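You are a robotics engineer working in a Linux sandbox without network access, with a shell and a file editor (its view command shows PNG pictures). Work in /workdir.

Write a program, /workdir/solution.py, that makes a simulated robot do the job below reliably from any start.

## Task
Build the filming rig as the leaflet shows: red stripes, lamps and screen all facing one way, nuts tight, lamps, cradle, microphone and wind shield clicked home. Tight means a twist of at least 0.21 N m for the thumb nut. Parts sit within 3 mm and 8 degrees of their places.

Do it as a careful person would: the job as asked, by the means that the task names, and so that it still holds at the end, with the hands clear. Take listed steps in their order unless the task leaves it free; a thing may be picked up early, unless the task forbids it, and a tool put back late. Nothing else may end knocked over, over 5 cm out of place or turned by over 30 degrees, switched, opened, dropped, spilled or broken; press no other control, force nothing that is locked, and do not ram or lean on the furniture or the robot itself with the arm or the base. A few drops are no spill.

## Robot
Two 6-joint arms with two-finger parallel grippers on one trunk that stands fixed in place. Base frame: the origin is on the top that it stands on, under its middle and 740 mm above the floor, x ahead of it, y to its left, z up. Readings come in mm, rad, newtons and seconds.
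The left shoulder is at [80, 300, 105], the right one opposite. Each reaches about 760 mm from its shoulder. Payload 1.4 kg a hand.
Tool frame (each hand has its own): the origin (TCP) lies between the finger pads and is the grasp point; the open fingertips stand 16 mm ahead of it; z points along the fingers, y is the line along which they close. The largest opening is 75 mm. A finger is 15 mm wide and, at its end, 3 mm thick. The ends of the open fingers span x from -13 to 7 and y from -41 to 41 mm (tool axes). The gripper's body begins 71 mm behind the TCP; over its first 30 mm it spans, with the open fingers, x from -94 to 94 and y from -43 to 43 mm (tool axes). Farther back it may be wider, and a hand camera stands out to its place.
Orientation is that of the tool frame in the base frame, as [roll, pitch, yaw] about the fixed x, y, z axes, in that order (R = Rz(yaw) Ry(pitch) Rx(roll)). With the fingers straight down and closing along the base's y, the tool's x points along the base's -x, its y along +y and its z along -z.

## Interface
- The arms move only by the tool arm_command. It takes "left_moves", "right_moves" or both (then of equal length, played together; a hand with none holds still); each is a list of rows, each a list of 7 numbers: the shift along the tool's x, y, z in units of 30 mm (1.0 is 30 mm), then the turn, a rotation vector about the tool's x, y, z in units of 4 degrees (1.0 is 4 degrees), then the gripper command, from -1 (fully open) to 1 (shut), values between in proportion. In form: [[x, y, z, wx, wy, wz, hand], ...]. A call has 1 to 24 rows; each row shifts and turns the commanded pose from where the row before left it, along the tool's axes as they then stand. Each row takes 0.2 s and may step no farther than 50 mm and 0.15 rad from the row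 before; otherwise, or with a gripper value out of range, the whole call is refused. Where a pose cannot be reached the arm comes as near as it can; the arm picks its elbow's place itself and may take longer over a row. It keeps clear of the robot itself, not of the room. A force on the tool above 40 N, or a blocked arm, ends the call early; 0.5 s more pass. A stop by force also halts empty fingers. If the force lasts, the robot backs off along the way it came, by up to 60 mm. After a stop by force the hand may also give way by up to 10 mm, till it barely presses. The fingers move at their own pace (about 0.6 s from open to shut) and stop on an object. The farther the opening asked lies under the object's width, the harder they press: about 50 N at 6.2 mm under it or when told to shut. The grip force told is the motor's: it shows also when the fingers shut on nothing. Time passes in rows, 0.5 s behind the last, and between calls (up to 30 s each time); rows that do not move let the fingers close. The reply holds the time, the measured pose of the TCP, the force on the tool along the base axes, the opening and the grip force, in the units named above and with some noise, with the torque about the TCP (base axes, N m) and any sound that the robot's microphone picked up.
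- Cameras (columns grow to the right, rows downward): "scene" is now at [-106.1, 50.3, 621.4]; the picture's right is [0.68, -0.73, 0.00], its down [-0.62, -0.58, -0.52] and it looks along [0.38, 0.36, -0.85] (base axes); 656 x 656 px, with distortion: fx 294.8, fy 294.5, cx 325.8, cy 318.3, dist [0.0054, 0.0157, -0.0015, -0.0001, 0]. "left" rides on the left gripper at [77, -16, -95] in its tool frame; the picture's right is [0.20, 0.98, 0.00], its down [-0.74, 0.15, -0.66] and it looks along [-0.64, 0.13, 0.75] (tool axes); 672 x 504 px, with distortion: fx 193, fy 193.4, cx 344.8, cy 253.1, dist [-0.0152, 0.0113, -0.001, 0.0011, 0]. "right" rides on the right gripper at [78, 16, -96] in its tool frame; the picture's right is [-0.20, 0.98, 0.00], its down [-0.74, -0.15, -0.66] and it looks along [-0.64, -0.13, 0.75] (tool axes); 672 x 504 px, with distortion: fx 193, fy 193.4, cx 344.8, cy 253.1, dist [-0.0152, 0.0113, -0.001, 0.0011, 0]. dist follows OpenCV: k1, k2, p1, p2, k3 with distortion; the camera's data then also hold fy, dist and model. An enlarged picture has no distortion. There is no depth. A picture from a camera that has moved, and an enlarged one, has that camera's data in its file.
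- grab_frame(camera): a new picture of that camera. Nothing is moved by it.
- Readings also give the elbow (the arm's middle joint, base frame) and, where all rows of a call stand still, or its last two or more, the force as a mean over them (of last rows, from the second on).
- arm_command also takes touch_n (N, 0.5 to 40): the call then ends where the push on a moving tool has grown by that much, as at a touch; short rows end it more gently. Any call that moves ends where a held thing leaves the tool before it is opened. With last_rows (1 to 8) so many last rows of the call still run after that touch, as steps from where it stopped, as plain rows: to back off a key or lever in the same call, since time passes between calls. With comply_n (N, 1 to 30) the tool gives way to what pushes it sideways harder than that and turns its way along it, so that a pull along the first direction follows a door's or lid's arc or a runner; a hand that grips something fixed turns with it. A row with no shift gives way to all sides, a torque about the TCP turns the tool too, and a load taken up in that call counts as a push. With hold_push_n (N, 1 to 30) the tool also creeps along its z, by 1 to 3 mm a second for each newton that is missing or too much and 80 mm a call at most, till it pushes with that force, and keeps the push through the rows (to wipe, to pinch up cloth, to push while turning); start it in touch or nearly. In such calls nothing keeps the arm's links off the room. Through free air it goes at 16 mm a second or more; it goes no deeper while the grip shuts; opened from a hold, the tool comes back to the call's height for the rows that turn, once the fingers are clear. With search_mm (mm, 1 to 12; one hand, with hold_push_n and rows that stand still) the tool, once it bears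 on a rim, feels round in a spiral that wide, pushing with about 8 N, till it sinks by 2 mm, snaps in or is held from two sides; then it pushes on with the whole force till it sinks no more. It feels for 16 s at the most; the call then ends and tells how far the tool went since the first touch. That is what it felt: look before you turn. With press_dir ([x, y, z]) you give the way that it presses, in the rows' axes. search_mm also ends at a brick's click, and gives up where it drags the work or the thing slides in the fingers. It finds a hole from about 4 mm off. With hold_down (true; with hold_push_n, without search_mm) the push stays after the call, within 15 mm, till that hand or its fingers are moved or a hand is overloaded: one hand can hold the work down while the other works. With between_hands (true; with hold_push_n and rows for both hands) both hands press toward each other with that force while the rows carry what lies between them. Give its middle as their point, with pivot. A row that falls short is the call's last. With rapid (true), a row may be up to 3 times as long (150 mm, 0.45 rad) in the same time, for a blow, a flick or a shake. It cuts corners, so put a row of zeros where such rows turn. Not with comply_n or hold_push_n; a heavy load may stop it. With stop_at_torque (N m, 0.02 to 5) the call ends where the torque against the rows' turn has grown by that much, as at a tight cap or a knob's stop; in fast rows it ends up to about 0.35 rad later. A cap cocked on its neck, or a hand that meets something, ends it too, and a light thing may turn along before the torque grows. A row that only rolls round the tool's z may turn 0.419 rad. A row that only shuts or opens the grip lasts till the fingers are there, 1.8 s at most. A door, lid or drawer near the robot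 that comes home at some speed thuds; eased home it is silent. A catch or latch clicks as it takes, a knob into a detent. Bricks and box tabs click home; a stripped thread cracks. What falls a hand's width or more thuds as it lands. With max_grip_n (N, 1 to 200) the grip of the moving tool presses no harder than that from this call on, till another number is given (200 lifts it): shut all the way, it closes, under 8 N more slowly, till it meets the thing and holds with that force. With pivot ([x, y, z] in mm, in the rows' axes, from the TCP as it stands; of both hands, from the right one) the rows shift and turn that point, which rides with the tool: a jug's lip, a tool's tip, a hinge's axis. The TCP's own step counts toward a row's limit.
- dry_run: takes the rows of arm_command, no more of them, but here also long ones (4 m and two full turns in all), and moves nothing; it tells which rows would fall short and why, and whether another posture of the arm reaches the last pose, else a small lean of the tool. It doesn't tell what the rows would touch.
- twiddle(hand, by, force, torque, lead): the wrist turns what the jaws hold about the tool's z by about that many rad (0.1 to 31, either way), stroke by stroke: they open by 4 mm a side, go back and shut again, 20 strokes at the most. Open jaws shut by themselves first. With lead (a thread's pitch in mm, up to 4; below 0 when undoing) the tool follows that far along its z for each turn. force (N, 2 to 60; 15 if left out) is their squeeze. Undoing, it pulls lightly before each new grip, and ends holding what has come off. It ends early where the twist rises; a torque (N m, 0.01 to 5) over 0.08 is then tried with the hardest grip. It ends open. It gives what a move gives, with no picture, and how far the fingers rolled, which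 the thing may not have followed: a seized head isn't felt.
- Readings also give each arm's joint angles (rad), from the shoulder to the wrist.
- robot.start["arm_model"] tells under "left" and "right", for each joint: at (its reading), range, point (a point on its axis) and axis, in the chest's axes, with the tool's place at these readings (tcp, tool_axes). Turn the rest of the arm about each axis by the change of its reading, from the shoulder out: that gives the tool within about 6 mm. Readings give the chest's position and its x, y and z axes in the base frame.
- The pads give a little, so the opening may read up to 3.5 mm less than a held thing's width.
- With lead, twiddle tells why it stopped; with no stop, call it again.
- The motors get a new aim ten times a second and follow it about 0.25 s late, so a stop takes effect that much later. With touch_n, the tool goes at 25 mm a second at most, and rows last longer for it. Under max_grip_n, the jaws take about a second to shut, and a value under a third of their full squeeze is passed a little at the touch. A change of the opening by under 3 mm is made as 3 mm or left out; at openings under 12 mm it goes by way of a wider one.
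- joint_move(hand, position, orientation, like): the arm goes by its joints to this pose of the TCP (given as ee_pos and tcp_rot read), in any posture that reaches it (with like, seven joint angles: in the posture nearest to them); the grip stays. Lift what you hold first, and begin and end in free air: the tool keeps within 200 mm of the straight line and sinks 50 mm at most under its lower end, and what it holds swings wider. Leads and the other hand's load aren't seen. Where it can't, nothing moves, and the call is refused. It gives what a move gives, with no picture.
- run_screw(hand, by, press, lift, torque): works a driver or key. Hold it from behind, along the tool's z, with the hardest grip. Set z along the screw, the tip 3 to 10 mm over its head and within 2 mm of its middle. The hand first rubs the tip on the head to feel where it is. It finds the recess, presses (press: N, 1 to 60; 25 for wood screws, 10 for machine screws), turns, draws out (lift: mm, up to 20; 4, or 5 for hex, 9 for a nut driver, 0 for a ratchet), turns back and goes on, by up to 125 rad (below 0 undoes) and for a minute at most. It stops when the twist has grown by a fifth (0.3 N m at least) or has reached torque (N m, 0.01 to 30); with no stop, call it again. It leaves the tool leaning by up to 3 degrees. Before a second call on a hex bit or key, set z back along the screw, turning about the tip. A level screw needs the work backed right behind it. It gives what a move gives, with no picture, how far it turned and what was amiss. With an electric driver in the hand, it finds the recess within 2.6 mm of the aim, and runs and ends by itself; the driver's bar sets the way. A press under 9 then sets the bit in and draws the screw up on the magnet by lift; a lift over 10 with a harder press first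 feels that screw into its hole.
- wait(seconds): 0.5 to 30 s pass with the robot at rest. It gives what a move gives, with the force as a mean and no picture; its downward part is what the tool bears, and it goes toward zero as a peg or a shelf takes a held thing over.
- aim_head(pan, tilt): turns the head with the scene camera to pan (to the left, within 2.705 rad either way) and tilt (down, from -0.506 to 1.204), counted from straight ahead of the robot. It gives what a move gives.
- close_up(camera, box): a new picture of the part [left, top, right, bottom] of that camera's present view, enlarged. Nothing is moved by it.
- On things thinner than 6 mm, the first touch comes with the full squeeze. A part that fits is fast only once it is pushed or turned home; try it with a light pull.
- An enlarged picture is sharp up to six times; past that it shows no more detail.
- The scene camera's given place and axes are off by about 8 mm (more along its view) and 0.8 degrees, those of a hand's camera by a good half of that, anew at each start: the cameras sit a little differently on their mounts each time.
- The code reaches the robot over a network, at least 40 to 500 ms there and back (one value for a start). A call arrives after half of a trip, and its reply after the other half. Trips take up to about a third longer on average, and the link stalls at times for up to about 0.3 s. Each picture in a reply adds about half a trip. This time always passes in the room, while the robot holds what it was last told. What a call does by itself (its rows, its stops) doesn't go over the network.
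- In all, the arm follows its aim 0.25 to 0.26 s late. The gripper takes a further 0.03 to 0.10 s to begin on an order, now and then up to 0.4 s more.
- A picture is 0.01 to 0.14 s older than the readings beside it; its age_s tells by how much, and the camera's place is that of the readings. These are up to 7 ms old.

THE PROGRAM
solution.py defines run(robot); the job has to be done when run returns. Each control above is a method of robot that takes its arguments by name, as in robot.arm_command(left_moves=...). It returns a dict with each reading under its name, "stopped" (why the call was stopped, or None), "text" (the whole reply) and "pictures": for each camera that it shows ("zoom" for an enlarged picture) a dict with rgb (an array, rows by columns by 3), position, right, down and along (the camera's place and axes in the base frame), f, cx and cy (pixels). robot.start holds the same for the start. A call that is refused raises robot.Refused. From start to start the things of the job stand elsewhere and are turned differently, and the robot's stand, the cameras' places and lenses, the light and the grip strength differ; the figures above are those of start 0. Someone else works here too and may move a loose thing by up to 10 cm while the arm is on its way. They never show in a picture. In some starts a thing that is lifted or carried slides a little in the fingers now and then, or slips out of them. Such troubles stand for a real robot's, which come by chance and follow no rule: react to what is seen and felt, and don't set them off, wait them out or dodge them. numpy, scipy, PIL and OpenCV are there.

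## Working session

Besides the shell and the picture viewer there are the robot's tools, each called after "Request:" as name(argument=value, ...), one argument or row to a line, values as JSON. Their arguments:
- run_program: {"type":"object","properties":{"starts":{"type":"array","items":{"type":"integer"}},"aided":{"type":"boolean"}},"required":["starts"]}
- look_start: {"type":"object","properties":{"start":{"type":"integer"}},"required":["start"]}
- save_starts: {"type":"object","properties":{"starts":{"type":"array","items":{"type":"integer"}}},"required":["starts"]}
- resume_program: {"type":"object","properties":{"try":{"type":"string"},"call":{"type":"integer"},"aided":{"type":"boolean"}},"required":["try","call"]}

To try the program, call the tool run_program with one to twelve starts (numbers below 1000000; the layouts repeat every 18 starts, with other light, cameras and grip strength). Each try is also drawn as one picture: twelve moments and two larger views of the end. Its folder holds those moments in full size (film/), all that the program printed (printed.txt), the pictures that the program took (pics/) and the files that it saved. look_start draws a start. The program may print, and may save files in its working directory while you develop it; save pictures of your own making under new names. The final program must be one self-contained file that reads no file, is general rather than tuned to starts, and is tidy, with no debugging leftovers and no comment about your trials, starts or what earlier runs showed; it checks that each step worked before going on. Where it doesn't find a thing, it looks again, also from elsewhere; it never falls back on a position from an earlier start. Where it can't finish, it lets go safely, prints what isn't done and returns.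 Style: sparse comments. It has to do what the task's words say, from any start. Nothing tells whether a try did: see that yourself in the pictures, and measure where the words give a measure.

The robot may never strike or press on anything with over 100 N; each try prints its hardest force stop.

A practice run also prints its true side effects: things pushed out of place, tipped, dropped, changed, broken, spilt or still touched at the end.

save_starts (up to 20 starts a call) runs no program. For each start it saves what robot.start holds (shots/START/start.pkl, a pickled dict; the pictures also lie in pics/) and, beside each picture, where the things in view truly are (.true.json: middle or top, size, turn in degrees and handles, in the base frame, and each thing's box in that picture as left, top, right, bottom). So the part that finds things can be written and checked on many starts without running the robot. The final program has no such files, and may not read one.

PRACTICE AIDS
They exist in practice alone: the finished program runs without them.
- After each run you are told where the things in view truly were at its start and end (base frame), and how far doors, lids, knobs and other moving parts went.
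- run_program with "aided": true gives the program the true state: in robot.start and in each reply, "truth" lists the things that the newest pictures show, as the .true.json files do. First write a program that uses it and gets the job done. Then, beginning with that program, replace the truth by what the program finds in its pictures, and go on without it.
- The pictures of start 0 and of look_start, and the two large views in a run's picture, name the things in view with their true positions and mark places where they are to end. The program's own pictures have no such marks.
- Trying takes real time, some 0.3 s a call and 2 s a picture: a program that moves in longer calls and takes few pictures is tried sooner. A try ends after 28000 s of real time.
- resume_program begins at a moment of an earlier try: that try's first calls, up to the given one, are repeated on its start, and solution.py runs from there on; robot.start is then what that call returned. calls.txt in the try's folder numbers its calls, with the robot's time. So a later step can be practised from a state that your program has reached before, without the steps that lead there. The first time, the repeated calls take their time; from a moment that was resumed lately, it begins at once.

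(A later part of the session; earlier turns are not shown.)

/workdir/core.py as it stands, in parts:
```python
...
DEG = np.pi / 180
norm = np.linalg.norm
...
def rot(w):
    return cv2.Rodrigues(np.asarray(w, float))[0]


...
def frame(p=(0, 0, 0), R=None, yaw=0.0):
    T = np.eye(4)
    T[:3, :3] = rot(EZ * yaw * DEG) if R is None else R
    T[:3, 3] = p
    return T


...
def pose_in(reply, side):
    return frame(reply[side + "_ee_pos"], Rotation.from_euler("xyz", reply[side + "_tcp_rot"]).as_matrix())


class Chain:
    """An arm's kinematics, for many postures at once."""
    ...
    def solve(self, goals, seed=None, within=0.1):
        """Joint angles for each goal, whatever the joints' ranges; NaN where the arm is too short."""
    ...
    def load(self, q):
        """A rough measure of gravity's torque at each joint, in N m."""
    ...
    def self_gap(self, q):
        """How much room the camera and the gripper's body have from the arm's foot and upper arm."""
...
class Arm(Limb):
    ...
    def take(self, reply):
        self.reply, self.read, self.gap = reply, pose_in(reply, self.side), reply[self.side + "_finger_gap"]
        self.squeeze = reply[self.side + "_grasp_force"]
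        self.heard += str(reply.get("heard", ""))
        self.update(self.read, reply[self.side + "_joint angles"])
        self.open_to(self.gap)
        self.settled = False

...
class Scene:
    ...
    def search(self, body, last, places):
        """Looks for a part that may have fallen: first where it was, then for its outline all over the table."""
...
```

```bash
cd /workdir && cat > /tmp/j4.py <<'E'
import sys,pickle,glob,numpy as np
sys.path.insert(0,'/workdir')
from core import *
np.set_printoptions(precision=1,suppress=True,linewidth=200)
d=sys.argv[1]
start,log=pickle.load(open(d+'/log.pkl','rb'))
ch=Chain(start,'left')
a,b=int(sys.argv[2]),int(sys.argv[3])
for i,(k,kw,r) in enumerate(log,1):
    if a<=i<=b and 'left_joint angles' in r and k!='wait':
        q=np.take(r['left_joint angles'],ch.JOINTS); q2=ch.solve(pose_in(r,'left'),q,np.inf)[0]
        ex=[l for l in r['text'].split('\n') if l and not l.startswith(('left_','right_','chest','head','time','left joints','right joints','truth'))]
        print(i,k,q/DEG,(q2-q)/DEG,'self',ch.self_gap(q).round(),r.get('left_elbow'),ex)
E
python3 /tmp/j4.py runs/038_start2036 228 290 | cut -c1-330
```

```text
228 arm_command [ 69.6   5.7 112.1  41.8  85.4 -17.2] [-0.   0.   0.  -0.1  0.1 -0. ] self 143.0 [76.0, 257.2, 367.8] []
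229 arm_command [ 69.4   4.8 106.   49.5  85.4 -17.4] [ 0.  -0.  -0.1  0.  -0.1  0. ] self 141.0 [75.0, 261.1, 368.0] []
232 joint_move [ 69.4   4.8 105.9  49.5  85.4 -17.4] [ 0.  -0.1  0.  -0.  -0.1  0.1] self 141.0 [75.0, 261.1, 368.0] []
233 arm_command [ 52.9 -21.7  93.2  85.5  80.1 -36.8] [ 0.   0.  -0.1  0.1  0.1 -0.1] self 90.0 [12.8, 362.0, 350.0] []
236 arm_command [ 52.5 -19.8  94.8  85.6  80.9 -37.5] [-0.1  0.1 -0.   0.1  0.  -0. ] self 88.0 [17.8, 355.0, 353.0] []
239 arm_command [ 52.6 -19.2  95.1  85.7  80.9 -37.4] [-0.   0.  -0.1  0.  -0.  -0. ] self 87.0 [19.1, 353.0, 354.2] []
242 arm_command [ 53.2 -19.2  95.8  85.7  81.1 -37.1] [-0.1  0.  -0.1  0.  -0.   0.1] self 86.0 [20.0, 353.2, 354.0] []
244 arm_command [ 53.2 -19.2  95.8  85.7  81.1 -37.1] [-0.1  0.1 -0.2  0.  -0.1 -0.1] self 86.0 [20.0, 353.2, 354.0] []
246 arm_command [ 53.1 -19.2  96.   85.7  81.2 -36.9] [-0.   0.  -0.1 -0.1  0.   0. ] self 85.0 [20.0, 353.2, 354.0] []
248 arm_command [ 53.2 -19.1  96.   85.7  81.2 -36.8] [-0.1 -0.  -0.1  0.  -0.  -0.1] self 85.0 [20.0, 353.2, 354.0] []
250 arm_command [ 53.2 -20.3  99.2  85.3  81.2 -36.6] [-0.2  0.  -0.1  0.1 -0.1 -0.1] self 79.0 [17.0, 357.0, 353.0] []
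251 arm_command [ 53.5 -22.4 101.   83.6  81.  -36.2] [ 0.   0.   0.  -0.  -0.   0.1] self 79.0 [12.0, 365.1, 349.0] []
252 arm_command [ 53.2 -22.  100.8  83.8  81.1 -36.4] [-0.1 -0.  -0.1  0.1 -0.  -0.1] self 79.0 [12.9, 362.8, 350.0] []
253 arm_command [ 53.4 -22.  100.8  83.8  81.3 -36.2] [-0.1  0.  -0.   0.  -0.1 -0.1] self 79.0 [12.9, 362.8, 350.0] []
254 arm_command [ 53.1 -22.  100.7  83.9  81.3 -36.5] [-0.   0.1 -0.2  0.1 -0.1 -0. ] self 79.0 [12.9, 362.8, 350.0] []
255 arm_command [ 53.1 -20.4  96.3  85.7  81.3 -36.4] [-0.1 -0.  -0.1  0.  -0.  -0.1] self 83.0 [17.0, 358.0, 352.0] []
258 arm_command [ 53.  -20.4  96.3  85.6  81.4 -36.9] [-0.  -0.   0.   0.  -0.1 -0.1] self 85.0 [17.0, 358.0, 352.0] []
261 arm_command [ 53.  -20.4  96.3  85.6  81.4 -36.9] [ 0.  -0.1  0.   0.  -0.  -0.1] self 85.0 [17.0, 358.0, 352.0] []
263 arm_command [ 52.7 -19.6  96.   85.7  80.9 -37.5] [ 0.   0.  -0.1 -0.   0.1  0.1] self 86.0 [19.2, 354.0, 354.0] []
265 arm_command [ 52.7 -19.6  96.   85.6  81.  -37.4] [ 0.   0.  -0.1  0.1 -0.   0. ] self 86.0 [19.2, 354.0, 354.0] []
267 arm_command [ 52.8 -19.4  96.   85.6  81.  -37.4] [-0.   0.1 -0.1  0.  -0.   0. ] self 86.0 [19.2, 354.0, 354.0] []
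269 arm_command [ 52.7 -19.6  98.4  85.5  80.9 -37. ] [-0.1 -0.   0.   0.  -0.1 -0. ] self 81.0 [18.1, 355.0, 354.0] []
270 arm_command [ 52.9 -21.3 100.2  84.3  80.8 -36.8] [-0.   0.  -0.1  0.  -0.  -0. ] self 79.0 [14.1, 361.2, 350.9] []
271 arm_command [ 52.9 -20.9  99.8  84.6  80.7 -36.8] [-0.1  0.1 -0.  -0.   0.  -0.1] self 79.0 [15.1, 359.1, 351.9] []
272 arm_command [ 53.  -20.9  99.9  84.4  80.9 -36.5] [ 0.   0.1 -0.1  0.1  0.1  0. ] self 79.0 [15.1, 359.1, 351.9] []
273 arm_command [ 52.6 -21.2 100.1  84.5  80.7 -37. ] [-0.1  0.  -0.1  0.  -0.  -0. ] self 79.0 [13.9, 360.2, 350.9] []
274 arm_command [ 52.8 -20.   95.7  85.7  81.  -37. ] [-0.1  0.1 -0.1  0.1 -0.  -0.1] self 86.0 [18.0, 356.0, 353.0] ['left hand out of reach, approached as far as the arm can: row 5 (row 5: joint 4 at its end (1 is at the shoulder); short by 4.0 mm and 0.0 rad)']
275 joint_move [ 52.9 -20.1  95.7  85.5  81.3 -36.9] [-0.1 -0.   0.1 -0.  -0.  -0.1] self 86.0 [17.1, 356.0, 352.9] []
276 arm_command [ 53.  -20.7  93.1  85.6  81.5 -36.7] [-0.1  0.  -0.1  0.  -0.  -0. ] self 90.0 [15.9, 359.0, 351.8] []
278 joint_move [ 52.8 -20.7  93.1  85.6  81.4 -36.7] [ 0.1  0.  -0.1  0.1  0.1  0. ] self 90.0 [16.1, 358.0, 352.0] []
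279 arm_command [ 52.7 -22.5  93.9  85.6  80.9 -37.2] [ 0.  -0.1  0.  -0.   0.   0.1] self 89.0 [11.0, 364.8, 348.8] []
282 arm_command [ 52.5 -20.7  95.2  85.6  80.5 -37.6] [ 0.  0. -0. -0. -0. -0.] self 87.0 [14.9, 358.0, 352.1] []
285 arm_command [ 52.5 -19.9  95.4  85.7  80.5 -37.6] [-0.1 -0.  -0.2  0.1  0.  -0.1] self 87.0 [17.1, 356.2, 353.1] []
288 arm_command [ 53.  -19.4  96.2  85.6  81.2 -37.3] [ 0.1  0.1 -0.   0.1  0.1 -0. ] self 85.0 [19.0, 354.1, 354.0] []
290 arm_command [ 53.  -19.3  96.2  85.7  81.2 -37.3] [ 0.   0.  -0.1 -0.   0.   0.1] self 85.0 [19.0, 354.1, 354.0] ['left hand out of reach, approached as far as the arm can: row 1 (row 1: joint 4 at its end (1 is at the shoulder); short by 3.0 mm and 0.0 rad)']
```

```bash
cd /workdir && for f in runs/0[23]*/dev.txt; do n=$(grep -c "hand out of reach" $f); t=$(grep -c "^  \[" $f); echo "$f $n / $t"; done | awk '$2>0'; echo; ls runs/0[23]*/dev.txt | wc -l; grep -h "hand out of reach" runs/03*/dev.txt runs/02[5-9]*/dev.txt | cut -c1-330 | head -60
```

```text
runs/029_start57/dev.txt 2 / 53
runs/029_start69/dev.txt 18 / 269
runs/038_start2037/dev.txt 1 / 126

74
  [259] t381 set_in/move/follow at [194. 260. 148.] F [-2. -3. 23.] gap 53.6 58.6 OFF [-6.5 -0.3 -8.1] [ 0.3  2.1 -0.9] left hand out of reach, approached as far as the arm can: row 1 (row 1: the arm would meet the robot's body; short by 7.0 mm and 0.035 rad)
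  [66] t147 look_from_above/travel2/travel at [450. 509. 104.] F [-1. -1. -1.] gap 12.1 0.0 left hand out of reach, approached as far as the arm can: row 2 (row 2: joint 4 at its end (1 is at the shoulder); short by 5.0 mm and 0.07 rad)
  [88] t196 look_from_above/travel2/travel at [440. 501.  87.] F [2. 2. 0.] gap 12.1 0.0 left hand out of reach, approached as far as the arm can: row 2 (row 2: joint 4 at its end (1 is at the shoulder); short by 5.0 mm and 0.07 rad)
  [104] t209 rise/move/follow at [202. 176.  -6.] F [-2. -8.  7.] gap 64.8 0.2 right hand out of reach, approached as far as the arm can: row 6 (row 6: joint 4 at its end (1 is at the shoulder); short by 7.0 mm and 0.017 rad)
  [107] t212 make_way/travel2/travel at [156.  76. -46.] F [4. 5. 8.] gap 65.2 0.7 right hand out of reach, approached as far as the arm can: row 2 (row 2: joint 4 at its end (1 is at the shoulder); short by 7.0 mm and 0.017 rad)
  [112] t219 rise/move/follow at [163.  94. -41.] F [ -0. -18.  19.] gap 63.4 0.0 right hand out of reach, approached as far as the arm can: row 5 (row 5: joint 4 at its end (1 is at the shoulder); short by 7.0 mm and 0.017 rad)
  [115] t221 make_way/travel2/travel at [161.  92. -41.] F [ 9. -5. 16.] gap 64.4 0.1 right hand out of reach, approached as far as the arm can: row 1 (row 1: joint 4 at its end (1 is at the shoulder); short by 10.0 mm and 0.035 rad)
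  [119] t224 rise/move/follow at [162.  89. -41.] F [-1. -2.  0.] gap 65.2 0.0 right hand out of reach, approached as far as the arm can: row 3 (row 3: joint 4 at its end (1 is at the shoulder); short by 7.0 mm and 0.017 rad) stops so far: 1, the hardest at 40 N stopped in row 3 (right hand): the force on the tool passed its lim
  [122] t227 make_way/travel2/travel at [162.  91. -43.] F [-1. -0. -0.] gap 65.2 0.0 right hand out of reach, approached as far as the arm can: row 1 (row 1: joint 4 at its end (1 is at the shoulder); short by 24.0 mm and 0.087 rad) stops so far: 1, the hardest at 40 N
  [127] t232 rise/move/follow at [162.  91. -43.] F [-0. -2.  2.] gap 65.2 0.1 right hand out of reach, approached as far as the arm can: row 1 (row 1: joint 4 at its end (1 is at the shoulder); short by 6.0 mm and 0.017 rad) stops so far: 1, the hardest at 40 N
  [130] t234 make_way/travel2/travel at [161.  91. -43.] F [ 0. -1.  0.] gap 65.2 0.1 right hand out of reach, approached as far as the arm can: row 1 (row 1: joint 4 at its end (1 is at the shoulder); short by 23.0 mm and 0.07 rad) stops so far: 1, the hardest at 40 N
  [134] t240 park/travel2/travel at [ 333. -201.   97.] F [-1.  0. -1.] gap 65.2 0.0 right hand out of reach, approached as far as the arm can: row 2 (row 2: joint 4 at its end (1 is at the shoulder); short by 19.0 mm and 0.07 rad) stops so far: 1, the hardest at 40 N
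  [140] t251 make_way/travel2/travel at [ 368. -267.  119.] F [ 3. -0.  1.] gap 65.2 0.0 right hand out of reach, approached as far as the arm can: row 2 (row 2: joint 4 at its end (1 is at the shoulder); short by 9.0 mm and 0.052 rad) stops so far: 1, the hardest at 40 N
  [663] t1499 approach/travel2/travel at [176. 326. 226.] F [-0. -0.  0.] gap 29.9 0.0 right hand out of reach, approached as far as the arm can: row 18 (row 18: the arm would meet the other arm; short by 5.0 mm and 0.017 rad) stops so far: 1, the hardest at 40 N
  [666] t1504 approach/travel2/travel at [177. 327. 191.] F [1. 3. 2.] gap 29.9 0.1 right hand out of reach, approached as far as the arm can: row 3 (row 3: the arm would meet the other arm; short by 22.0 mm and 0.035 rad) stops so far: 1, the hardest at 40 N
  [676] t1519 approach/travel2/travel at [172. 329. 119.] F [-0. -8. -2.] gap 29.9 0.0 right hand out of reach, approached as far as the arm can: row 4 (row 4: the arm would meet the other arm; short by 3.0 mm and 0.0 rad) stops so far: 1, the hardest at 40 N
  [687] t1532 make_way/travel2/travel at [172. 329.  93.] F [ 0.  6. -0.] gap 29.9 0.1 right hand out of reach, approached as far as the arm can: row 2 (row 2: the arm would meet the other arm; short by 9.0 mm and 0.017 rad) stops so far: 1, the hardest at 40 N
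  [742] t1704 look_from_above/travel2/travel at [459. 436.  47.] F [-1.  1. -1.] gap 51.8 0.0 left hand out of reach, approached as far as the arm can: row 2 (row 2: joint 4 at its end (1 is at the shoulder); short by 9.0 mm and 0.087 rad) stops so far: 1, the hardest at 40 N
  [829] t1912 hand_over/travel2/travel at [253. -85. 228.] F [2. 0. 0.] gap 51.8 0.0 right hand out of reach, approached as far as the arm can: row 6 (row 6: joint 6 at its end (1 is at the shoulder); short by 5.0 mm and 0.035 rad) stops so far: 1, the hardest at 40 N
  [832] t1916 settle/move/follow at [260. -83. 228.] F [-0.  0. -0.] gap 51.8 0.1 right hand out of reach, approached as far as the arm can: row 4 (row 4: joint 6 at its end (1 is at the shoulder); short by 7.0 mm and 0.087 rad) stops so far: 1, the hardest at 40 N
  [836] t1924 make_way/travel2/travel at [170. -36. 259.] F [ 0. -1. -1.] gap 51.8 0.0 right hand out of reach, approached as far as the arm can: row 3 (row 3: joint 6 at its end (1 is at the shoulder); short by 10.0 mm and 0.07 rad) stops so far: 1, the hardest at 40 N
```

```bash
cd /workdir && cat > /tmp/knee.py <<'E'
import sys,pickle,glob,numpy as np,re
sys.path.insert(0,'/workdir')
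from core import *
np.set_printoptions(precision=1,suppress=True,linewidth=200)
out=[]
for d in sys.argv[1:]:
    try: start,log=pickle.load(open(d+'/log.pkl','rb'))
    except Exception as e: print(d,e); continue
    ch=Chain(start,'left'); cmd=None; short=0
    for i,(k,kw,r) in enumerate(log,1):
        if 'out of reach' in r.get('text',''): short+=1
        if k=='joint_move' and kw['hand']=='left': cmd=frame(kw['position'],Rotation.from_euler('xyz',kw['orientation']).as_matrix())
        elif k=='arm_command' and 'left_moves' in kw and cmd is not None:
            if r['stopped'] or 'out of reach' in r['text']: cmd=None; continue
            for row in kw['left_moves']: cmd=cmd@frame(np.array(row[:3])*30,rot(np.array(row[3:6])*4*DEG))
            q=np.take(r['left_joint angles'],ch.JOINTS); qc=ch.solve(cmd,q,np.inf)[0]
            if qc[3]>83*DEG and norm(r['left_force'])<5: out.append((qc[3]/DEG,q[3]/DEG,r['left_grasp_force']>5,d[5:],i,(q-qc)/DEG))
    print(d,len(log),'short',short)
for o in sorted(out,key=lambda o:o[0]): print(f'{o[0]:.1f} {o[1]:.1f} {o[1]-o[0]:+.1f}',*o[2:])
E
time python3 /tmp/knee.py runs/038_start* | awk 'NR<8 || NR%2==0' | head -120
```

```text
runs/038_start2014 305 short 0
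runs/038_start2016 254 short 1
runs/038_start2018 291 short 2
runs/038_start2033 266 short 0
runs/038_start2036 291 short 2
runs/038_start2037 266 short 2
runs/038_start2054 341 short 1
83.0 82.6 -0.4 True 038_start2037 168 [-0.1  0.9  0.2 -0.4  0.5 -0.1]
83.2 83.5 +0.3 False 038_start2037 264 [0.1 0.3 0.  0.3 0.3 0. ]
83.3 83.4 +0.1 True 038_start2033 156 [-0.2  0.6  0.2  0.1  0.9 -0.3]
83.5 83.6 +0.1 False 038_start2014 16 [ 0.2  0.2 -0.4  0.1 -0.1 -0.1]
83.5 83.3 -0.2 True 038_start2037 202 [-0.2  0.4 -0.5 -0.2 -0.2 -0.2]
83.6 84.0 +0.4 True 038_start2054 199 [ 0.   0.1 -0.2  0.4  0.   0.1]
83.6 83.8 +0.2 True 038_start2018 100 [ 0.4 -0.   0.1  0.2  0.2  0.4]
83.6 83.6 -0.0 False 038_start2037 11 [-0.2  0.1 -0.  -0.  -0.1  0. ]
83.7 83.3 -0.4 False 038_start2016 20 [ 0.3 -0.6  0.9 -0.4  0.   0.2]
83.8 83.7 -0.1 False 038_start2014 29 [-0.4  0.2 -0.1 -0.1 -0.2 -0.2]
83.9 84.0 +0.1 True 038_start2036 162 [-0.1  0.4  0.5  0.1 -1.2  0.2]
83.9 84.0 +0.1 False 038_start2016 177 [-0.  -0.3  0.1  0.1 -0.5 -0.3]
84.0 83.7 -0.3 True 038_start2036 196 [ 0.5  0.3  0.2 -0.3  0.1  0.8]
84.0 83.9 -0.2 True 038_start2036 49 [-0.3  0.3 -0.2 -0.2 -0.1 -0.1]
84.1 84.1 +0.0 False 038_start2037 225 [-0.3 -0.1  0.5  0.   0.  -0.3]
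84.2 84.5 +0.3 True 038_start2054 286 [ 0.1  0.3 -0.1  0.3  0.4  0.3]
84.3 84.2 -0.1 True 038_start2036 101 [ 0.1 -0.2 -0.3 -0.1  0.3  0.3]
84.4 84.3 -0.1 False 038_start2037 16 [-0.1  0.2  0.  -0.1 -0.1 -0.3]
84.4 84.7 +0.3 False 038_start2018 11 [-0.2  0.4 -0.5  0.3 -0.2  0.2]
84.5 84.5 +0.0 False 038_start2014 223 [0.  0.  0.5 0.  0.3 0. ]
84.6 84.8 +0.2 False 038_start2036 12 [-0.3  0.1 -0.2  0.2 -0.1  0. ]
84.6 84.8 +0.1 False 038_start2036 16 [ 0.4  0.1 -0.   0.1 -0.1 -0.1]
84.7 85.3 +0.7 True 038_start2054 246 [ 0.2  0.2 -0.6  0.7  0.1  0.3]
84.7 83.7 -1.0 False 038_start2054 20 [ 0.3  0.3 -0.2 -1.   0.1 -0.1]
84.7 84.8 +0.1 False 038_start2018 16 [ 0.2  0.1  0.   0.1 -0.1 -0.3]
84.7 85.0 +0.3 True 038_start2037 67 [-0.2  0.1 -0.2  0.3 -0.4 -0.2]
84.8 84.4 -0.4 True 038_start2054 99 [-0.1 -0.1  0.  -0.4 -0.   0.2]
84.8 84.9 +0.1 False 038_start2014 2 [-0.1  0.8 -0.8  0.1 -0.  -0.5]
84.9 84.7 -0.2 True 038_start2033 46 [-0.   0.4 -0.1 -0.2 -0.1  0.1]
84.9 84.8 -0.1 False 038_start2018 194 [ 0.  -0.1  0.1 -0.1  0.1 -0.1]
84.9 84.8 -0.1 False 038_start2033 2 [ 0.1  0.3 -0.1 -0.1  0.1 -0.1]
84.9 84.6 -0.2 False 038_start2037 2 [ 0.1  0.2 -0.2 -0.2  0.2 -0. ]
84.9 84.3 -0.6 False 038_start2036 24 [ 0.  -0.2  0.1 -0.6 -0.  -0.3]
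84.9 85.3 +0.4 True 038_start2033 236 [-0.1  0.2 -0.1  0.4 -0.4 -0.3]
85.1 84.6 -0.4 False 038_start2036 7 [ 0.  -0.3  0.5 -0.4 -0.2  0.4]
85.2 85.3 +0.1 False 038_start2037 141 [ 0.1  0.  -0.   0.1  0.1  0.4]
85.3 84.9 -0.3 True 038_start2016 161 [-0.3  0.9  0.2 -0.3  0.3  0. ]
85.4 84.8 -0.6 False 038_start2036 177 [ 0.  -0.2  0.5 -0.6 -0.  -0.1]
85.4 85.4 +0.0 True 038_start2054 259 [ 0.1  0.3 -0.   0.  -0.  -0. ]
85.5 85.8 +0.3 False 038_start2016 174 [-0.  -0.2 -0.   0.3 -0.4  0.1]
85.7 86.0 +0.3 True 038_start2037 62 [-0.1  0.  -0.3  0.3 -0.2 -0.1]
85.7 85.5 -0.2 True 038_start2033 154 [-0.3  0.3  0.5 -0.2  0.7 -0.5]
85.7 86.3 +0.6 True 038_start2016 57 [-0.2  0.1 -0.3  0.6  0.3  0.2]
85.8 85.6 -0.2 False 038_start2014 140 [ 0.5  0.5 -0.  -0.2  0.1  0.3]
86.0 85.4 -0.5 True 038_start2054 331 [-0.3  0.3 -0.1 -0.5 -0.1 -0.2]
86.0 85.9 -0.1 True 038_start2018 167 [ 0.1 -0.1  0.6 -0.1 -1.2  0.1]
86.1 86.2 +0.1 True 038_start2014 61 [-0.  -0.2  0.1  0.1 -0.2 -0.1]
86.1 86.2 +0.0 True 038_start2033 247 [-0.2 -0.1  0.   0.  -0.3 -0.3]
86.2 85.4 -0.8 True 038_start2054 266 [ 0.6 -0.   0.8 -0.8  0.5  0.5]
86.2 86.0 -0.2 False 038_start2018 230 [ 0.  -0.   0.  -0.2  0.2  0. ]
86.3 86.5 +0.3 True 038_start2016 54 [-0.4 -0.1  0.1  0.3  0.1 -0.3]
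86.3 86.0 -0.3 True 038_start2016 48 [-0.   0.2 -0.2 -0.3 -0.2  0.2]
86.3 86.1 -0.2 False 038_start2054 212 [ 0.4  0.2 -0.  -0.2  0.4  0.4]
86.3 86.4 +0.1 True 038_start2033 258 [-0.3 -0.1  0.   0.1 -0.3 -0.4]
86.3 86.6 +0.2 True 038_start2054 154 [ 0.1 -0.2  0.6  0.2 -0.7 -0. ]
86.4 85.6 -0.8 True 038_start2036 276 [ 0.3  0.4  0.4 -0.8  0.3  0.3]
86.4 86.4 -0.0 True 038_start2016 51 [-0.2 -0.2 -0.1 -0.  -0.3 -0.2]
86.4 86.4 -0.0 True 038_start2037 59 [-0.1 -0.1  0.  -0.  -0.1 -0.1]
86.5 86.5 +0.1 True 038_start2033 242 [-0.3  0.5  0.2  0.1 -0.3 -0.2]
86.5 85.5 -1.0 True 038_start2054 316 [ 0.4  0.3 -0.2 -1.   0.2  0.5]
86.5 86.5 +0.0 True 038_start2033 256 [-0.5  0.3  0.   0.  -0.5 -0.5]
86.6 86.3 -0.3 True 038_start2033 225 [-0.1 -0.3  0.3 -0.3 -0.2 -0.2]
86.6 86.6 +0.0 True 038_start2033 148 [-0.3  0.1  0.5  0.   0.6 -0.6]
86.6 86.8 +0.2 True 038_start2033 228 [-0.2 -0.1  0.3  0.2 -0.2 -0.3]
86.7 85.5 -1.2 True 038_start2054 314 [ 0.2  0.1 -0.1 -1.2  0.1  0.3]
86.7 85.5 -1.2 True 038_start2036 233 [-0.5 -0.2  0.1 -1.2 -1.1 -0.3]
86.7 85.4 -1.3 True 038_start2054 269 [ 0.6  0.2  0.  -1.3  0.7  0.4]
86.8 86.7 -0.1 True 038_start2054 48 [-0.2 -0.2  0.  -0.1 -0.  -0.1]
86.9 85.6 -1.3 True 038_start2036 279 [ 0.3  0.  -0.  -1.3  0.2  0.4]
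86.9 85.5 -1.4 True 038_start2054 312 [ 0.1  0.2 -0.2 -1.4  0.1  0.1]
86.9 86.8 -0.1 True 038_start2054 49 [-0.3 -0.2  0.  -0.1 -0.1 -0.1]
87.0 85.6 -1.4 True 038_start2018 268 [ 0.2 -0.1  0.2 -1.4  0.6  0.4]
87.0 85.5 -1.5 True 038_start2054 244 [ 0.1 -0.1 -0.1 -1.5 -0.1  0.1]
87.0 86.4 -0.6 True 038_start2037 162 [ 0.1  0.2  0.4 -0.6  0.2  0. ]
87.1 85.5 -1.6 True 038_start2054 310 [-0.2  0.3 -0.4 -1.6 -0.1 -0. ]
87.1 85.3 -1.8 True 038_start2054 238 [ 0.7  0.1 -0.1 -1.8  0.1  0.5]
87.2 85.3 -1.9 True 038_start2036 250 [ 0.6 -0.5  0.8 -1.9  0.2  0.4]
87.2 85.4 -1.8 True 038_start2054 241 [-0.1 -0.4  0.2 -1.8 -0.5 -0.3]
87.4 85.7 -1.7 True 038_start2018 256 [-0.2  0.2  0.  -1.7 -0.5 -0. ]
87.4 85.6 -1.8 True 038_start2018 271 [ 0.2 -0.4  0.1 -1.8  0.1  0.1]
87.5 85.4 -2.0 True 038_start2054 272 [-0.3  0.3 -0.2 -2.  -0.3 -0.2]
87.5 87.5 +0.0 True 038_start2036 153 [ 0.3 -0.1  0.6  0.  -1.   0.1]
87.6 85.5 -2.1 True 038_start2054 304 [-0.1  0.4 -0.1 -2.1 -0.1 -0.2]
87.7 85.6 -2.1 True 038_start2018 285 [ 0.2 -0.7  1.  -2.1 -0.3  0.2]
87.8 87.1 -0.7 True 038_start2016 152 [-0.2  0.   0.6 -0.7  0.3 -0.4]
87.9 85.5 -2.4 True 038_start2054 251 [ 0.1 -0.1  0.6 -2.4 -0.2 -0. ]
88.0 85.5 -2.5 True 038_start2054 254 [-0.3  0.   0.2 -2.5 -0.4 -0.2]
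88.2 85.7 -2.5 True 038_start2036 242 [-0.1 -0.2  0.3 -2.5 -0.4 -0.4]
88.4 85.6 -2.8 True 038_start2018 261 [-0.  -0.1  0.7 -2.8 -0.1  0. ]
88.6 85.7 -2.9 True 038_start2036 244 [ 0.2 -0.3  0.5 -2.9 -0.3 -0.4]
89.1 85.7 -3.4 True 038_start2018 279 [-0.2 -0.7  0.6 -3.4 -0.7 -0.4]
89.6 85.6 -4.0 True 038_start2018 281 [-0.3 -0.7  1.1 -4.  -1.  -0.4]
90.1 85.5 -4.6 True 038_start2036 269 [ 1.  -2.4  3.6 -4.6  0.6  0.9]
90.3 85.6 -4.7 True 038_start2036 258 [ 0.8 -1.3  3.1 -4.7  0.8  0.9]
91.4 85.7 -5.7 True 038_start2036 263 [ 0.9 -2.7  4.1 -5.7  0.6  0.8]
92.3 85.6 -6.7 True 038_start2036 267 [ 1.1 -3.2  4.8 -6.7  0.7  0.7]
real	0m2.039s
user	0m1.941s
sys	0m0.213s
```

```bash
cd /workdir && grep -n "room\b\|room(" src/*.py | cut -c1-190; grep -n "travel\|suppress\|except" src/68*.py src/66*.py src/60*.py; head -22 src/10*.py
```

```text
src/40_arm.py:60:    def room(self, q):
src/40_arm.py:62:        room = np.minimum(q - self.range[:, 0], self.range[:, 1] - q) * (1, 1, 0.5, 1, 1, 1)
src/40_arm.py:63:        return np.nan_to_num(room.min(-1), nan=-9) / DEG
src/40_arm.py:75:        """How much room the camera and the gripper's body have from the arm's foot and upper arm."""
src/55_motion.py:186:        if self.chain.room(end) < 0:
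src/55_motion.py:211:    def leaned(self, pose, pivot, axis=None, room=1.5):
src/55_motion.py:216:        rooms = self.chain.room(self.joints_for(poses))
src/55_motion.py:217:        return poses[np.argmax(rooms >= min(room, rooms.max()))]
src/55_motion.py:237:        points, room = self.surroundings()
src/55_motion.py:238:        return room.gap(apply(pose, points))
src/55_motion.py:251:        backs = [[b] for b in backs[self.chain.room(backs) > 1]]
src/55_motion.py:257:            found = found[(self.chain.room(found) > 1) & (self.chain.self_gap(found) > 4)]
src/55_motion.py:264:        points, room = self.surroundings()
src/55_motion.py:266:        tight = np.array([room.gap(apply(T, points), margin + 6) for T in ends]) - 2.5
src/55_motion.py:273:                away, gap = norm(ends[:, :3, 3] - T[:3, 3], axis=1), room.gap(apply(T, points), margin)
src/65_grasp.py:86:        room, gap = arm.chain.room(q), np.nan_to_num(arm.chain.self_gap(q), nan=-99).min(1)
src/65_grasp.py:87:        fits = (room[:, 0] + slack > 1.5) & (room[:, 1] + slack > -1.5) & (gap + slack > 3)
src/65_grasp.py:88:        room = room.min(1)
src/65_grasp.py:89:        cost = (12 - room).clip(0) / 4 + (2 - room).clip(0) + (20 - gap).clip(0) / 10 + np.abs(q[..., 5]).max(1) ** 2 / 3
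src/65_grasp.py:105:        self.room = Obstacles(arm.world.things(but=body))
src/65_grasp.py:116:        gap = min(self.room.gap(apply(self.pose, points) + rise * EZ, 8) for rise in self.rises(grasp))
src/65_grasp.py:175:        self.room, self.margin, self.meetings_left = Obstacles(arms[0].world.things(but=body)), margin, 80
src/65_grasp.py:261:            if self.room.gap(apply(poses[k], hands), 25) >= 25:
src/68_scene.py:121:        room = Obstacles(self.world.family(body))
src/68_scene.py:123:            if other is not body and other.local is not None and room.gap(cloud([other], frame()), table=False) < -3:
src/68_scene.py:147:        costs = np.where((arm.chain.room(q) > 3) & (arm.chain.self_gap(q) > 10), costs, np.inf)
src/68_scene.py:264:        """A place on the table, well within reach, also the left arm's, with room round it."""
src/68_scene.py:265:        room = Obstacles(self.world.things(but=body))
src/68_scene.py:270:                 - room.gap(at + np.outer((0, 40, 80), EZ), 70, table=False) for at in places]
src/70_task.py:216:        room = Obstacles(self.world.things())
src/70_task.py:219:            if rise := next((rise for rise in range(0, 130, 5) if room.gap(points + rise * EZ) > 10), 130):
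src/68_scene.py:58:            other.travel(aside)
src/68_scene.py:151:                arm.travel(poses[k])
"""Builds the filming rig, mostly with the left arm.

The arm's readings are only roughly true, so every part is found by fitting its edges to the hand
camera's pictures, and a held part is steered by where it is seen relative to its seat.
Lengths are in mm. In a part's frame x is its front, z is up and the origin is at its underside.
"""
from contextlib import contextmanager, suppress
from dataclasses import dataclass, replace
from functools import cache, partial
from itertools import pairwise, product

import cv2
import numpy as np
from scipy.linalg import block_diag
from scipy.spatial import ConvexHull
from scipy.spatial.transform import Rotation

EX, EY, EZ = np.eye(3)
DEG = np.pi / 180
norm = np.linalg.norm
```

```bash
cd /workdir && cat > /tmp/knee2.py <<'E'
import sys,pickle,glob,numpy as np,re
sys.path.insert(0,'/workdir')
from core import *
np.set_printoptions(precision=1,suppress=True,linewidth=200)
out=[]
for d in sys.argv[1:]:
    try: start,log=pickle.load(open(d+'/log.pkl','rb'))
    except Exception as e: continue
    if 'arm_model' not in start: continue
    ch=Chain(start,'left'); cmd=None; short=[]
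    for i,(k,kw,r) in enumerate(log,1):
        if 'out of reach' in r.get('text',''): short.append((i,re.search(r'row \d+: (.*?rad)',r['text'])[1] if re.search(r'row \d+: (.*?rad)',r['text']) else '?'))
        if k=='joint_move' and kw['hand']=='left': cmd=frame(kw['position'],Rotation.from_euler('xyz',kw['orientation']).as_matrix())
        elif k=='arm_command' and 'left_moves' in kw and cmd is not None:
            if r['stopped'] or 'out of reach' in r['text']: cmd=None; continue
            for row in kw['left_moves']: cmd=cmd@frame(np.array(row[:3])*30,rot(np.array(row[3:6])*4*DEG))
            q=np.take(r['left_joint angles'],ch.JOINTS); qc=ch.solve(cmd,q,np.inf)[0]
            if qc[3]>84*DEG and norm(r['left_force'])<6: out.append((qc/DEG,q/DEG,d[5:],i,r['left_torque']))
    print(d,len(log),'short',short[:6],flush=True)
pickle.dump(out,open('/tmp/knee.pkl','wb'))
E
du -shc runs/0[23]*/log.pkl | tail -1; ls runs/0[23]*/log.pkl | wc -l; time python3 /tmp/knee2.py $(ls -d runs/02[4-9]_* runs/03[0-58]_*) | cut -c1-420
```

```text
12G	total
73
runs/024_start12 788 short []
runs/024_start2 826 short []
runs/024_start3 214 short []
runs/024_start4 758 short []
runs/024_start5 397 short []
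runs/024_start6 421 short []
runs/024_start8 404 short []
runs/024_start9 818 short []
runs/025_start10 942 short []
runs/025_start13 871 short []
runs/025_start14 813 short []
runs/025_start16 795 short []
runs/025_start3 800 short []
runs/025_start7 851 short []
runs/025_start8 384 short []
runs/025_start9 853 short []
runs/027_start15 1043 short []
runs/027_start17 1131 short []
runs/027_start18 1194 short []
runs/027_start19 1134 short []
runs/027_start21 1461 short []
runs/027_start23 1276 short []
runs/028_start36 1010 short []
runs/028_start37 1112 short []
runs/028_start38 1077 short []
runs/028_start39 1032 short []
runs/028_start40 1057 short []
runs/028_start41 978 short []
runs/028_start42 963 short []
runs/028_start44 951 short []
runs/028_start47 957 short []
runs/028_start48 1041 short []
runs/028_start49 1011 short []
runs/028_start52 959 short []
runs/029_start54 888 short []
runs/029_start55 938 short []
runs/029_start56 1261 short []
runs/029_start57 184 short [(65, 'joint 4 at its end (1 is at the shoulder); short by 19.0 mm and 0.105 rad'), (66, 'joint 4 at its end (1 is at the shoulder); short by 5.0 mm and 0.07 rad'), (69, 'joint 4 at its end (1 is at the shoulder); short by 5.0 mm and 0.087 rad'), (87, 'joint 4 at its end (1 is at the shoulder); short by 19.0 mm and 0.105 rad'), (88, 'joint 4 at its end (1 is at the shoulder); short by 5.0 m
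runs/029_start58 801 short []
runs/029_start61 894 short []
runs/029_start62 827 short []
runs/029_start63 993 short []
runs/029_start64 942 short []
runs/029_start66 496 short []
runs/029_start68 1155 short []
runs/029_start69 851 short [(98, 'joint 4 at its end (1 is at the shoulder); short by 17.0 mm and 0.07 rad'), (101, 'joint 4 at its end (1 is at the shoulder); short by 7.0 mm and 0.017 rad'), (102, 'joint 4 at its end (1 is at the shoulder); short by 7.0 mm and 0.017 rad'), (103, 'joint 4 at its end (1 is at the shoulder); short by 7.0 mm and 0.017 rad'), (104, 'joint 4 at its end (1 is at the shoulder); short by 7.
runs/031_start1001 1099 short []
runs/031_start1002 1043 short []
runs/031_start1004 1032 short []
runs/031_start1007 1150 short []Traceback (most recent call last):
  File "/tmp/knee2.py", line 10, in <module>
    ch=Chain(start,'left'); cmd=None; short=[]
  File "/workdir/core.py", line 546, in __init__
    self.mount = inv(pose_in(start, side)) @ pose_of(start["pictures"][side])
                                                     ~~~~~~~~~~~~~~~~~^^^^^^
KeyError: 'left'

real	0m27.698s
user	0m24.807s
sys	0m2.934s
```

```bash
cd /workdir && sed -i "s/if 'arm_model' not in start: continue/if 'arm_model' not in start or 'left' not in start['pictures']: continue/" /tmp/knee2.py && python3 /tmp/knee2.py $(ls -d runs/02[4-9]_* runs/03[0-58]_*) | tail -18 | cut -c1-420; python3 - <<'E'
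import pickle,numpy as np,matplotlib
E
python3 - <<'E'
import pickle,numpy as np
np.set_printoptions(precision=1,suppress=True,linewidth=200)
o=pickle.load(open('/tmp/knee.pkl','rb'))
print(len(o))
big=[x for x in o if x[0][3]>86.5]
import collections
rows=collections.defaultdict(list)
for qc,q,d,i,t in big: rows[(round(q[4]/3)*3,round(q[5]/15)*15)].append((qc[3],q[3],d,np.linalg.norm(t)))
for k in sorted(rows):
    v=rows[k]; a=np.array([(x[0],x[1],x[3]) for x in v])
    print('J5,J6',k,'n',len(v),'cmd max %.1f read max %.1f  mean diff %.2f  torque %.2f'%(a[:,0].max(),a[:,1].max(),(a[:,1]-np.minimum(a[:,0],88)).mean(),a[:,2].mean()),sorted({x[2] for x in v})[:4])
E
```

```text
runs/029_start61 894 short []
runs/029_start62 827 short []
runs/029_start63 993 short []
runs/029_start64 942 short []
runs/029_start66 496 short []
runs/029_start68 1155 short []
runs/029_start69 851 short [(98, 'joint 4 at its end (1 is at the shoulder); short by 17.0 mm and 0.07 rad'), (101, 'joint 4 at its end (1 is at the shoulder); short by 7.0 mm and 0.017 rad'), (102, 'joint 4 at its end (1 is at the shoulder); short by 7.0 mm and 0.017 rad'), (103, 'joint 4 at its end (1 is at the shoulder); short by 7.0 mm and 0.017 rad'), (104, 'joint 4 at its end (1 is at the shoulder); short by 7.
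runs/031_start1001 1099 short []
runs/031_start1002 1043 short []
runs/031_start1004 1032 short []
runs/031_start1007 1150 short []
runs/038_start2014 305 short []
runs/038_start2016 254 short [(249, "the arm would meet the robot's body; short by 7.0 mm and 0.035 rad")]
runs/038_start2018 291 short [(263, 'joint 4 at its end (1 is at the shoulder); short by 3.0 mm and 0.017 rad'), (290, 'joint 4 at its end (1 is at the shoulder); short by 6.0 mm and 0.0 rad')]
runs/038_start2033 266 short []
runs/038_start2036 291 short [(274, 'joint 4 at its end (1 is at the shoulder); short by 4.0 mm and 0.0 rad'), (290, 'joint 4 at its end (1 is at the shoulder); short by 3.0 mm and 0.0 rad')]
runs/038_start2037 266 short [(259, "the arm would meet the robot's body; short by 7.0 mm and 0.035 rad"), (261, 'joint 4 at its end (1 is at the shoulder); short by 4.0 mm and 0.0 rad')]
runs/038_start2054 341 short [(264, 'joint 4 at its end (1 is at the shoulder); short by 3.0 mm and 0.0 rad')]
2090
J5,J6 (60, -75) n 1 cmd max 87.1 read max 87.1  mean diff -0.03  torque 0.03 ['028_start36']
J5,J6 (60, -60) n 6 cmd max 87.5 read max 87.3  mean diff -0.04  torque 0.05 ['027_start18', '028_start42', '028_start47']
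J5,J6 (63, -60) n 3 cmd max 87.2 read max 87.2  mean diff -0.14  torque 0.05 ['028_start42', '028_start47', '031_start1001']
J5,J6 (63, 75) n 1 cmd max 87.2 read max 86.7  mean diff -0.49  torque 0.04 ['029_start68']
J5,J6 (66, -75) n 3 cmd max 87.0 read max 87.1  mean diff 0.11  torque 0.07 ['027_start23', '028_start41']
J5,J6 (66, -60) n 11 cmd max 87.3 read max 87.4  mean diff -0.06  torque 0.05 ['025_start3', '027_start23', '028_start39', '028_start41']
J5,J6 (66, -45) n 2 cmd max 87.2 read max 87.0  mean diff -0.17  torque 0.08 ['024_start9', '028_start40']
J5,J6 (69, -75) n 7 cmd max 86.9 read max 86.8  mean diff -0.16  torque 0.06 ['025_start3', '028_start39']
J5,J6 (69, -60) n 17 cmd max 87.5 read max 87.7  mean diff -0.06  torque 0.06 ['024_start4', '025_start13', '025_start14', '025_start16']
J5,J6 (69, -45) n 11 cmd max 87.6 read max 87.3  mean diff 0.04  torque 0.05 ['025_start10', '027_start15', '028_start48', '031_start1002']
J5,J6 (72, -60) n 9 cmd max 87.4 read max 87.4  mean diff -0.03  torque 0.05 ['025_start13', '025_start9', '027_start19', '028_start37']
J5,J6 (72, -45) n 8 cmd max 87.5 read max 87.7  mean diff -0.00  torque 0.05 ['025_start14', '025_start7', '027_start17', '031_start1004']
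J5,J6 (75, -60) n 5 cmd max 87.2 read max 87.3  mean diff -0.15  torque 0.05 ['027_start19', '027_start21', '028_start37', '028_start38']
J5,J6 (75, -45) n 19 cmd max 87.5 read max 87.1  mean diff -0.47  torque 0.06 ['025_start7', '025_start9', '027_start17', '031_start1007']
J5,J6 (78, -45) n 21 cmd max 88.0 read max 86.7  mean diff -1.63  torque 0.10 ['028_start38', '038_start2054']
J5,J6 (81, -60) n 1 cmd max 86.5 read max 86.7  mean diff 0.18  torque 0.03 ['031_start1001']
J5,J6 (81, -45) n 16 cmd max 89.6 read max 86.8  mean diff -1.65  torque 0.10 ['024_start2', '024_start9', '038_start2018', '038_start2036']
J5,J6 (81, -30) n 19 cmd max 92.3 read max 85.7  mean diff -2.20  torque 0.10 ['038_start2018', '038_start2036']
J5,J6 (84, -60) n 1 cmd max 86.6 read max 86.8  mean diff 0.17  torque 0.02 ['028_start41']
J5,J6 (84, -45) n 4 cmd max 87.5 read max 87.4  mean diff -0.08  torque 0.07 ['024_start2', '025_start10', '028_start40', '028_start42']
J5,J6 (84, -30) n 21 cmd max 90.0 read max 87.1  mean diff -1.69  torque 0.09 ['024_start2', '025_start10', '028_start38']
J5,J6 (87, -75) n 15 cmd max 87.3 read max 86.9  mean diff -0.34  torque 0.05 ['024_start12', '028_start48', '031_start1002']
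J5,J6 (87, -30) n 1 cmd max 86.7 read max 85.9  mean diff -0.81  torque 0.07 ['024_start2']
J5,J6 (87, 0) n 1 cmd max 86.9 read max 84.2  mean diff -2.67  torque 0.10 ['029_start62']
J5,J6 (87, 60) n 3 cmd max 87.4 read max 86.7  mean diff -0.61  torque 0.07 ['025_start10', '028_start48', '029_start58']
J5,J6 (87, 75) n 2 cmd max 87.1 read max 87.1  mean diff -0.04  torque 0.06 ['028_start48', '029_start61']
J5,J6 (90, -75) n 19 cmd max 87.6 read max 87.9  mean diff -0.01  torque 0.05 ['024_start12', '024_start2', '024_start9', '025_start14']
J5,J6 (90, -60) n 6 cmd max 87.5 read max 87.5  mean diff -0.45  torque 0.07 ['024_start6', '029_start56', '029_start64', '038_start2036']
J5,J6 (90, -45) n 2 cmd max 87.8 read max 87.8  mean diff -0.02  torque 0.07 ['025_start13', '028_start49']
J5,J6 (90, -30) n 2 cmd max 86.8 read max 86.2  mean diff -0.57  torque 0.04 ['031_start1004']
J5,J6 (90, 15) n 1 cmd max 87.0 read max 86.7  mean diff -0.26  torque 0.19 ['027_start15']
J5,J6 (90, 45) n 7 cmd max 87.8 read max 87.2  mean diff -0.52  torque 0.06 ['028_start36', '028_start42', '029_start54', '031_start1001']
J5,J6 (90, 60) n 14 cmd max 88.2 read max 87.5  mean diff -0.35  torque 0.08 ['024_start4', '025_start10', '025_start13', '027_start15']
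J5,J6 (90, 75) n 17 cmd max 87.8 read max 87.7  mean diff -0.11  torque 0.06 ['024_start9', '025_start14', '025_start7', '025_start9']
J5,J6 (93, -75) n 4 cmd max 87.7 read max 87.5  mean diff -0.16  torque 0.05 ['029_start63', '038_start2054']
J5,J6 (93, 30) n 3 cmd max 86.9 read max 86.8  mean diff -0.09  torque 0.02 ['038_start2054']
J5,J6 (93, 45) n 8 cmd max 88.0 read max 87.1  mean diff -0.65  torque 0.05 ['025_start3', '027_start18', '028_start36', '028_start39']
J5,J6 (93, 60) n 5 cmd max 87.6 read max 87.0  mean diff -0.34  torque 0.05 ['025_start13', '028_start49']
J5,J6 (93, 75) n 3 cmd max 86.9 read max 86.6  mean diff -0.11  torque 0.04 ['025_start9', '027_start17', '028_start38']
J5,J6 (96, 15) n 1 cmd max 86.6 read max 86.5  mean diff -0.05  torque 0.02 ['025_start3']
J5,J6 (96, 30) n 5 cmd max 87.0 read max 86.8  mean diff -0.27  torque 0.05 ['025_start13', '028_start49', '038_start2014']
J5,J6 (99, 15) n 5 cmd max 86.6 read max 86.8  mean diff 0.10  torque 0.05 ['025_start16', '028_start41', '028_start44', '028_start52']
J5,J6 (99, 30) n 4 cmd max 86.7 read max 86.6  mean diff -0.26  torque 0.05 ['027_start19', '028_start42', '028_start47', '031_start1001']
J5,J6 (99, 45) n 3 cmd max 87.2 read max 86.9  mean diff -0.13  torque 0.05 ['028_start40', '028_start49', '029_start58']
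J5,J6 (102, 30) n 8 cmd max 87.1 read max 87.0  mean diff -0.03  torque 0.06 ['027_start18', '027_start19', '028_start37', '028_start39']
J5,J6 (105, 30) n 1 cmd max 86.7 read max 86.5  mean diff -0.18  torque 0.05 ['027_start19']
J5,J6 (105, 45) n 4 cmd max 87.0 read max 87.4  mean diff 0.08  torque 0.09 ['025_start16', '025_start7', '028_start38', '028_start47']
J5,J6 (108, 45) n 9 cmd max 87.5 read max 87.6  mean diff -0.08  torque 0.08 ['025_start10', '027_start17', '028_start36', '028_start39']
J5,J6 (108, 60) n 3 cmd max 86.6 read max 86.8  mean diff -0.07  torque 0.08 ['024_start4', '031_start1002']
J5,J6 (111, 45) n 4 cmd max 86.6 read max 87.4  mean diff 0.22  torque 0.06 ['024_start4', '028_start36', '028_start49', '031_start1007']
J5,J6 (111, 60) n 2 cmd max 87.2 read max 87.2  mean diff 0.16  torque 0.06 ['025_start13', '025_start14']
J5,J6 (114, 60) n 7 cmd max 87.2 read max 87.4  mean diff -0.11  torque 0.09 ['024_start4', '028_start37', '028_start40', '028_start49']
J5,J6 (117, -30) n 2 cmd max 86.6 read max 87.9  mean diff 1.20  torque 0.09 ['024_start9']
J5,J6 (117, 60) n 6 cmd max 86.7 read max 88.1  mean diff 0.37  torque 0.05 ['028_start37', '031_start1001']
J5,J6 (120, -30) n 1 cmd max 86.6 read max 87.0  mean diff 0.38  torque 0.06 ['024_start9']
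J5,J6 (120, 60) n 1 cmd max 86.7 read max 87.3  mean diff 0.63  torque 0.03 ['028_start42']
J5,J6 (123, 60) n 2 cmd max 86.9 read max 87.2  mean diff 0.36  torque 0.06 ['025_start3']
J5,J6 (126, -15) n 1 cmd max 86.9 read max 86.8  mean diff -0.06  torque 0.05 ['024_start9']Traceback (most recent call last):
  File "<stdin>", line 1, in <module>
ModuleNotFoundError: No module named 'matplotlib'
```

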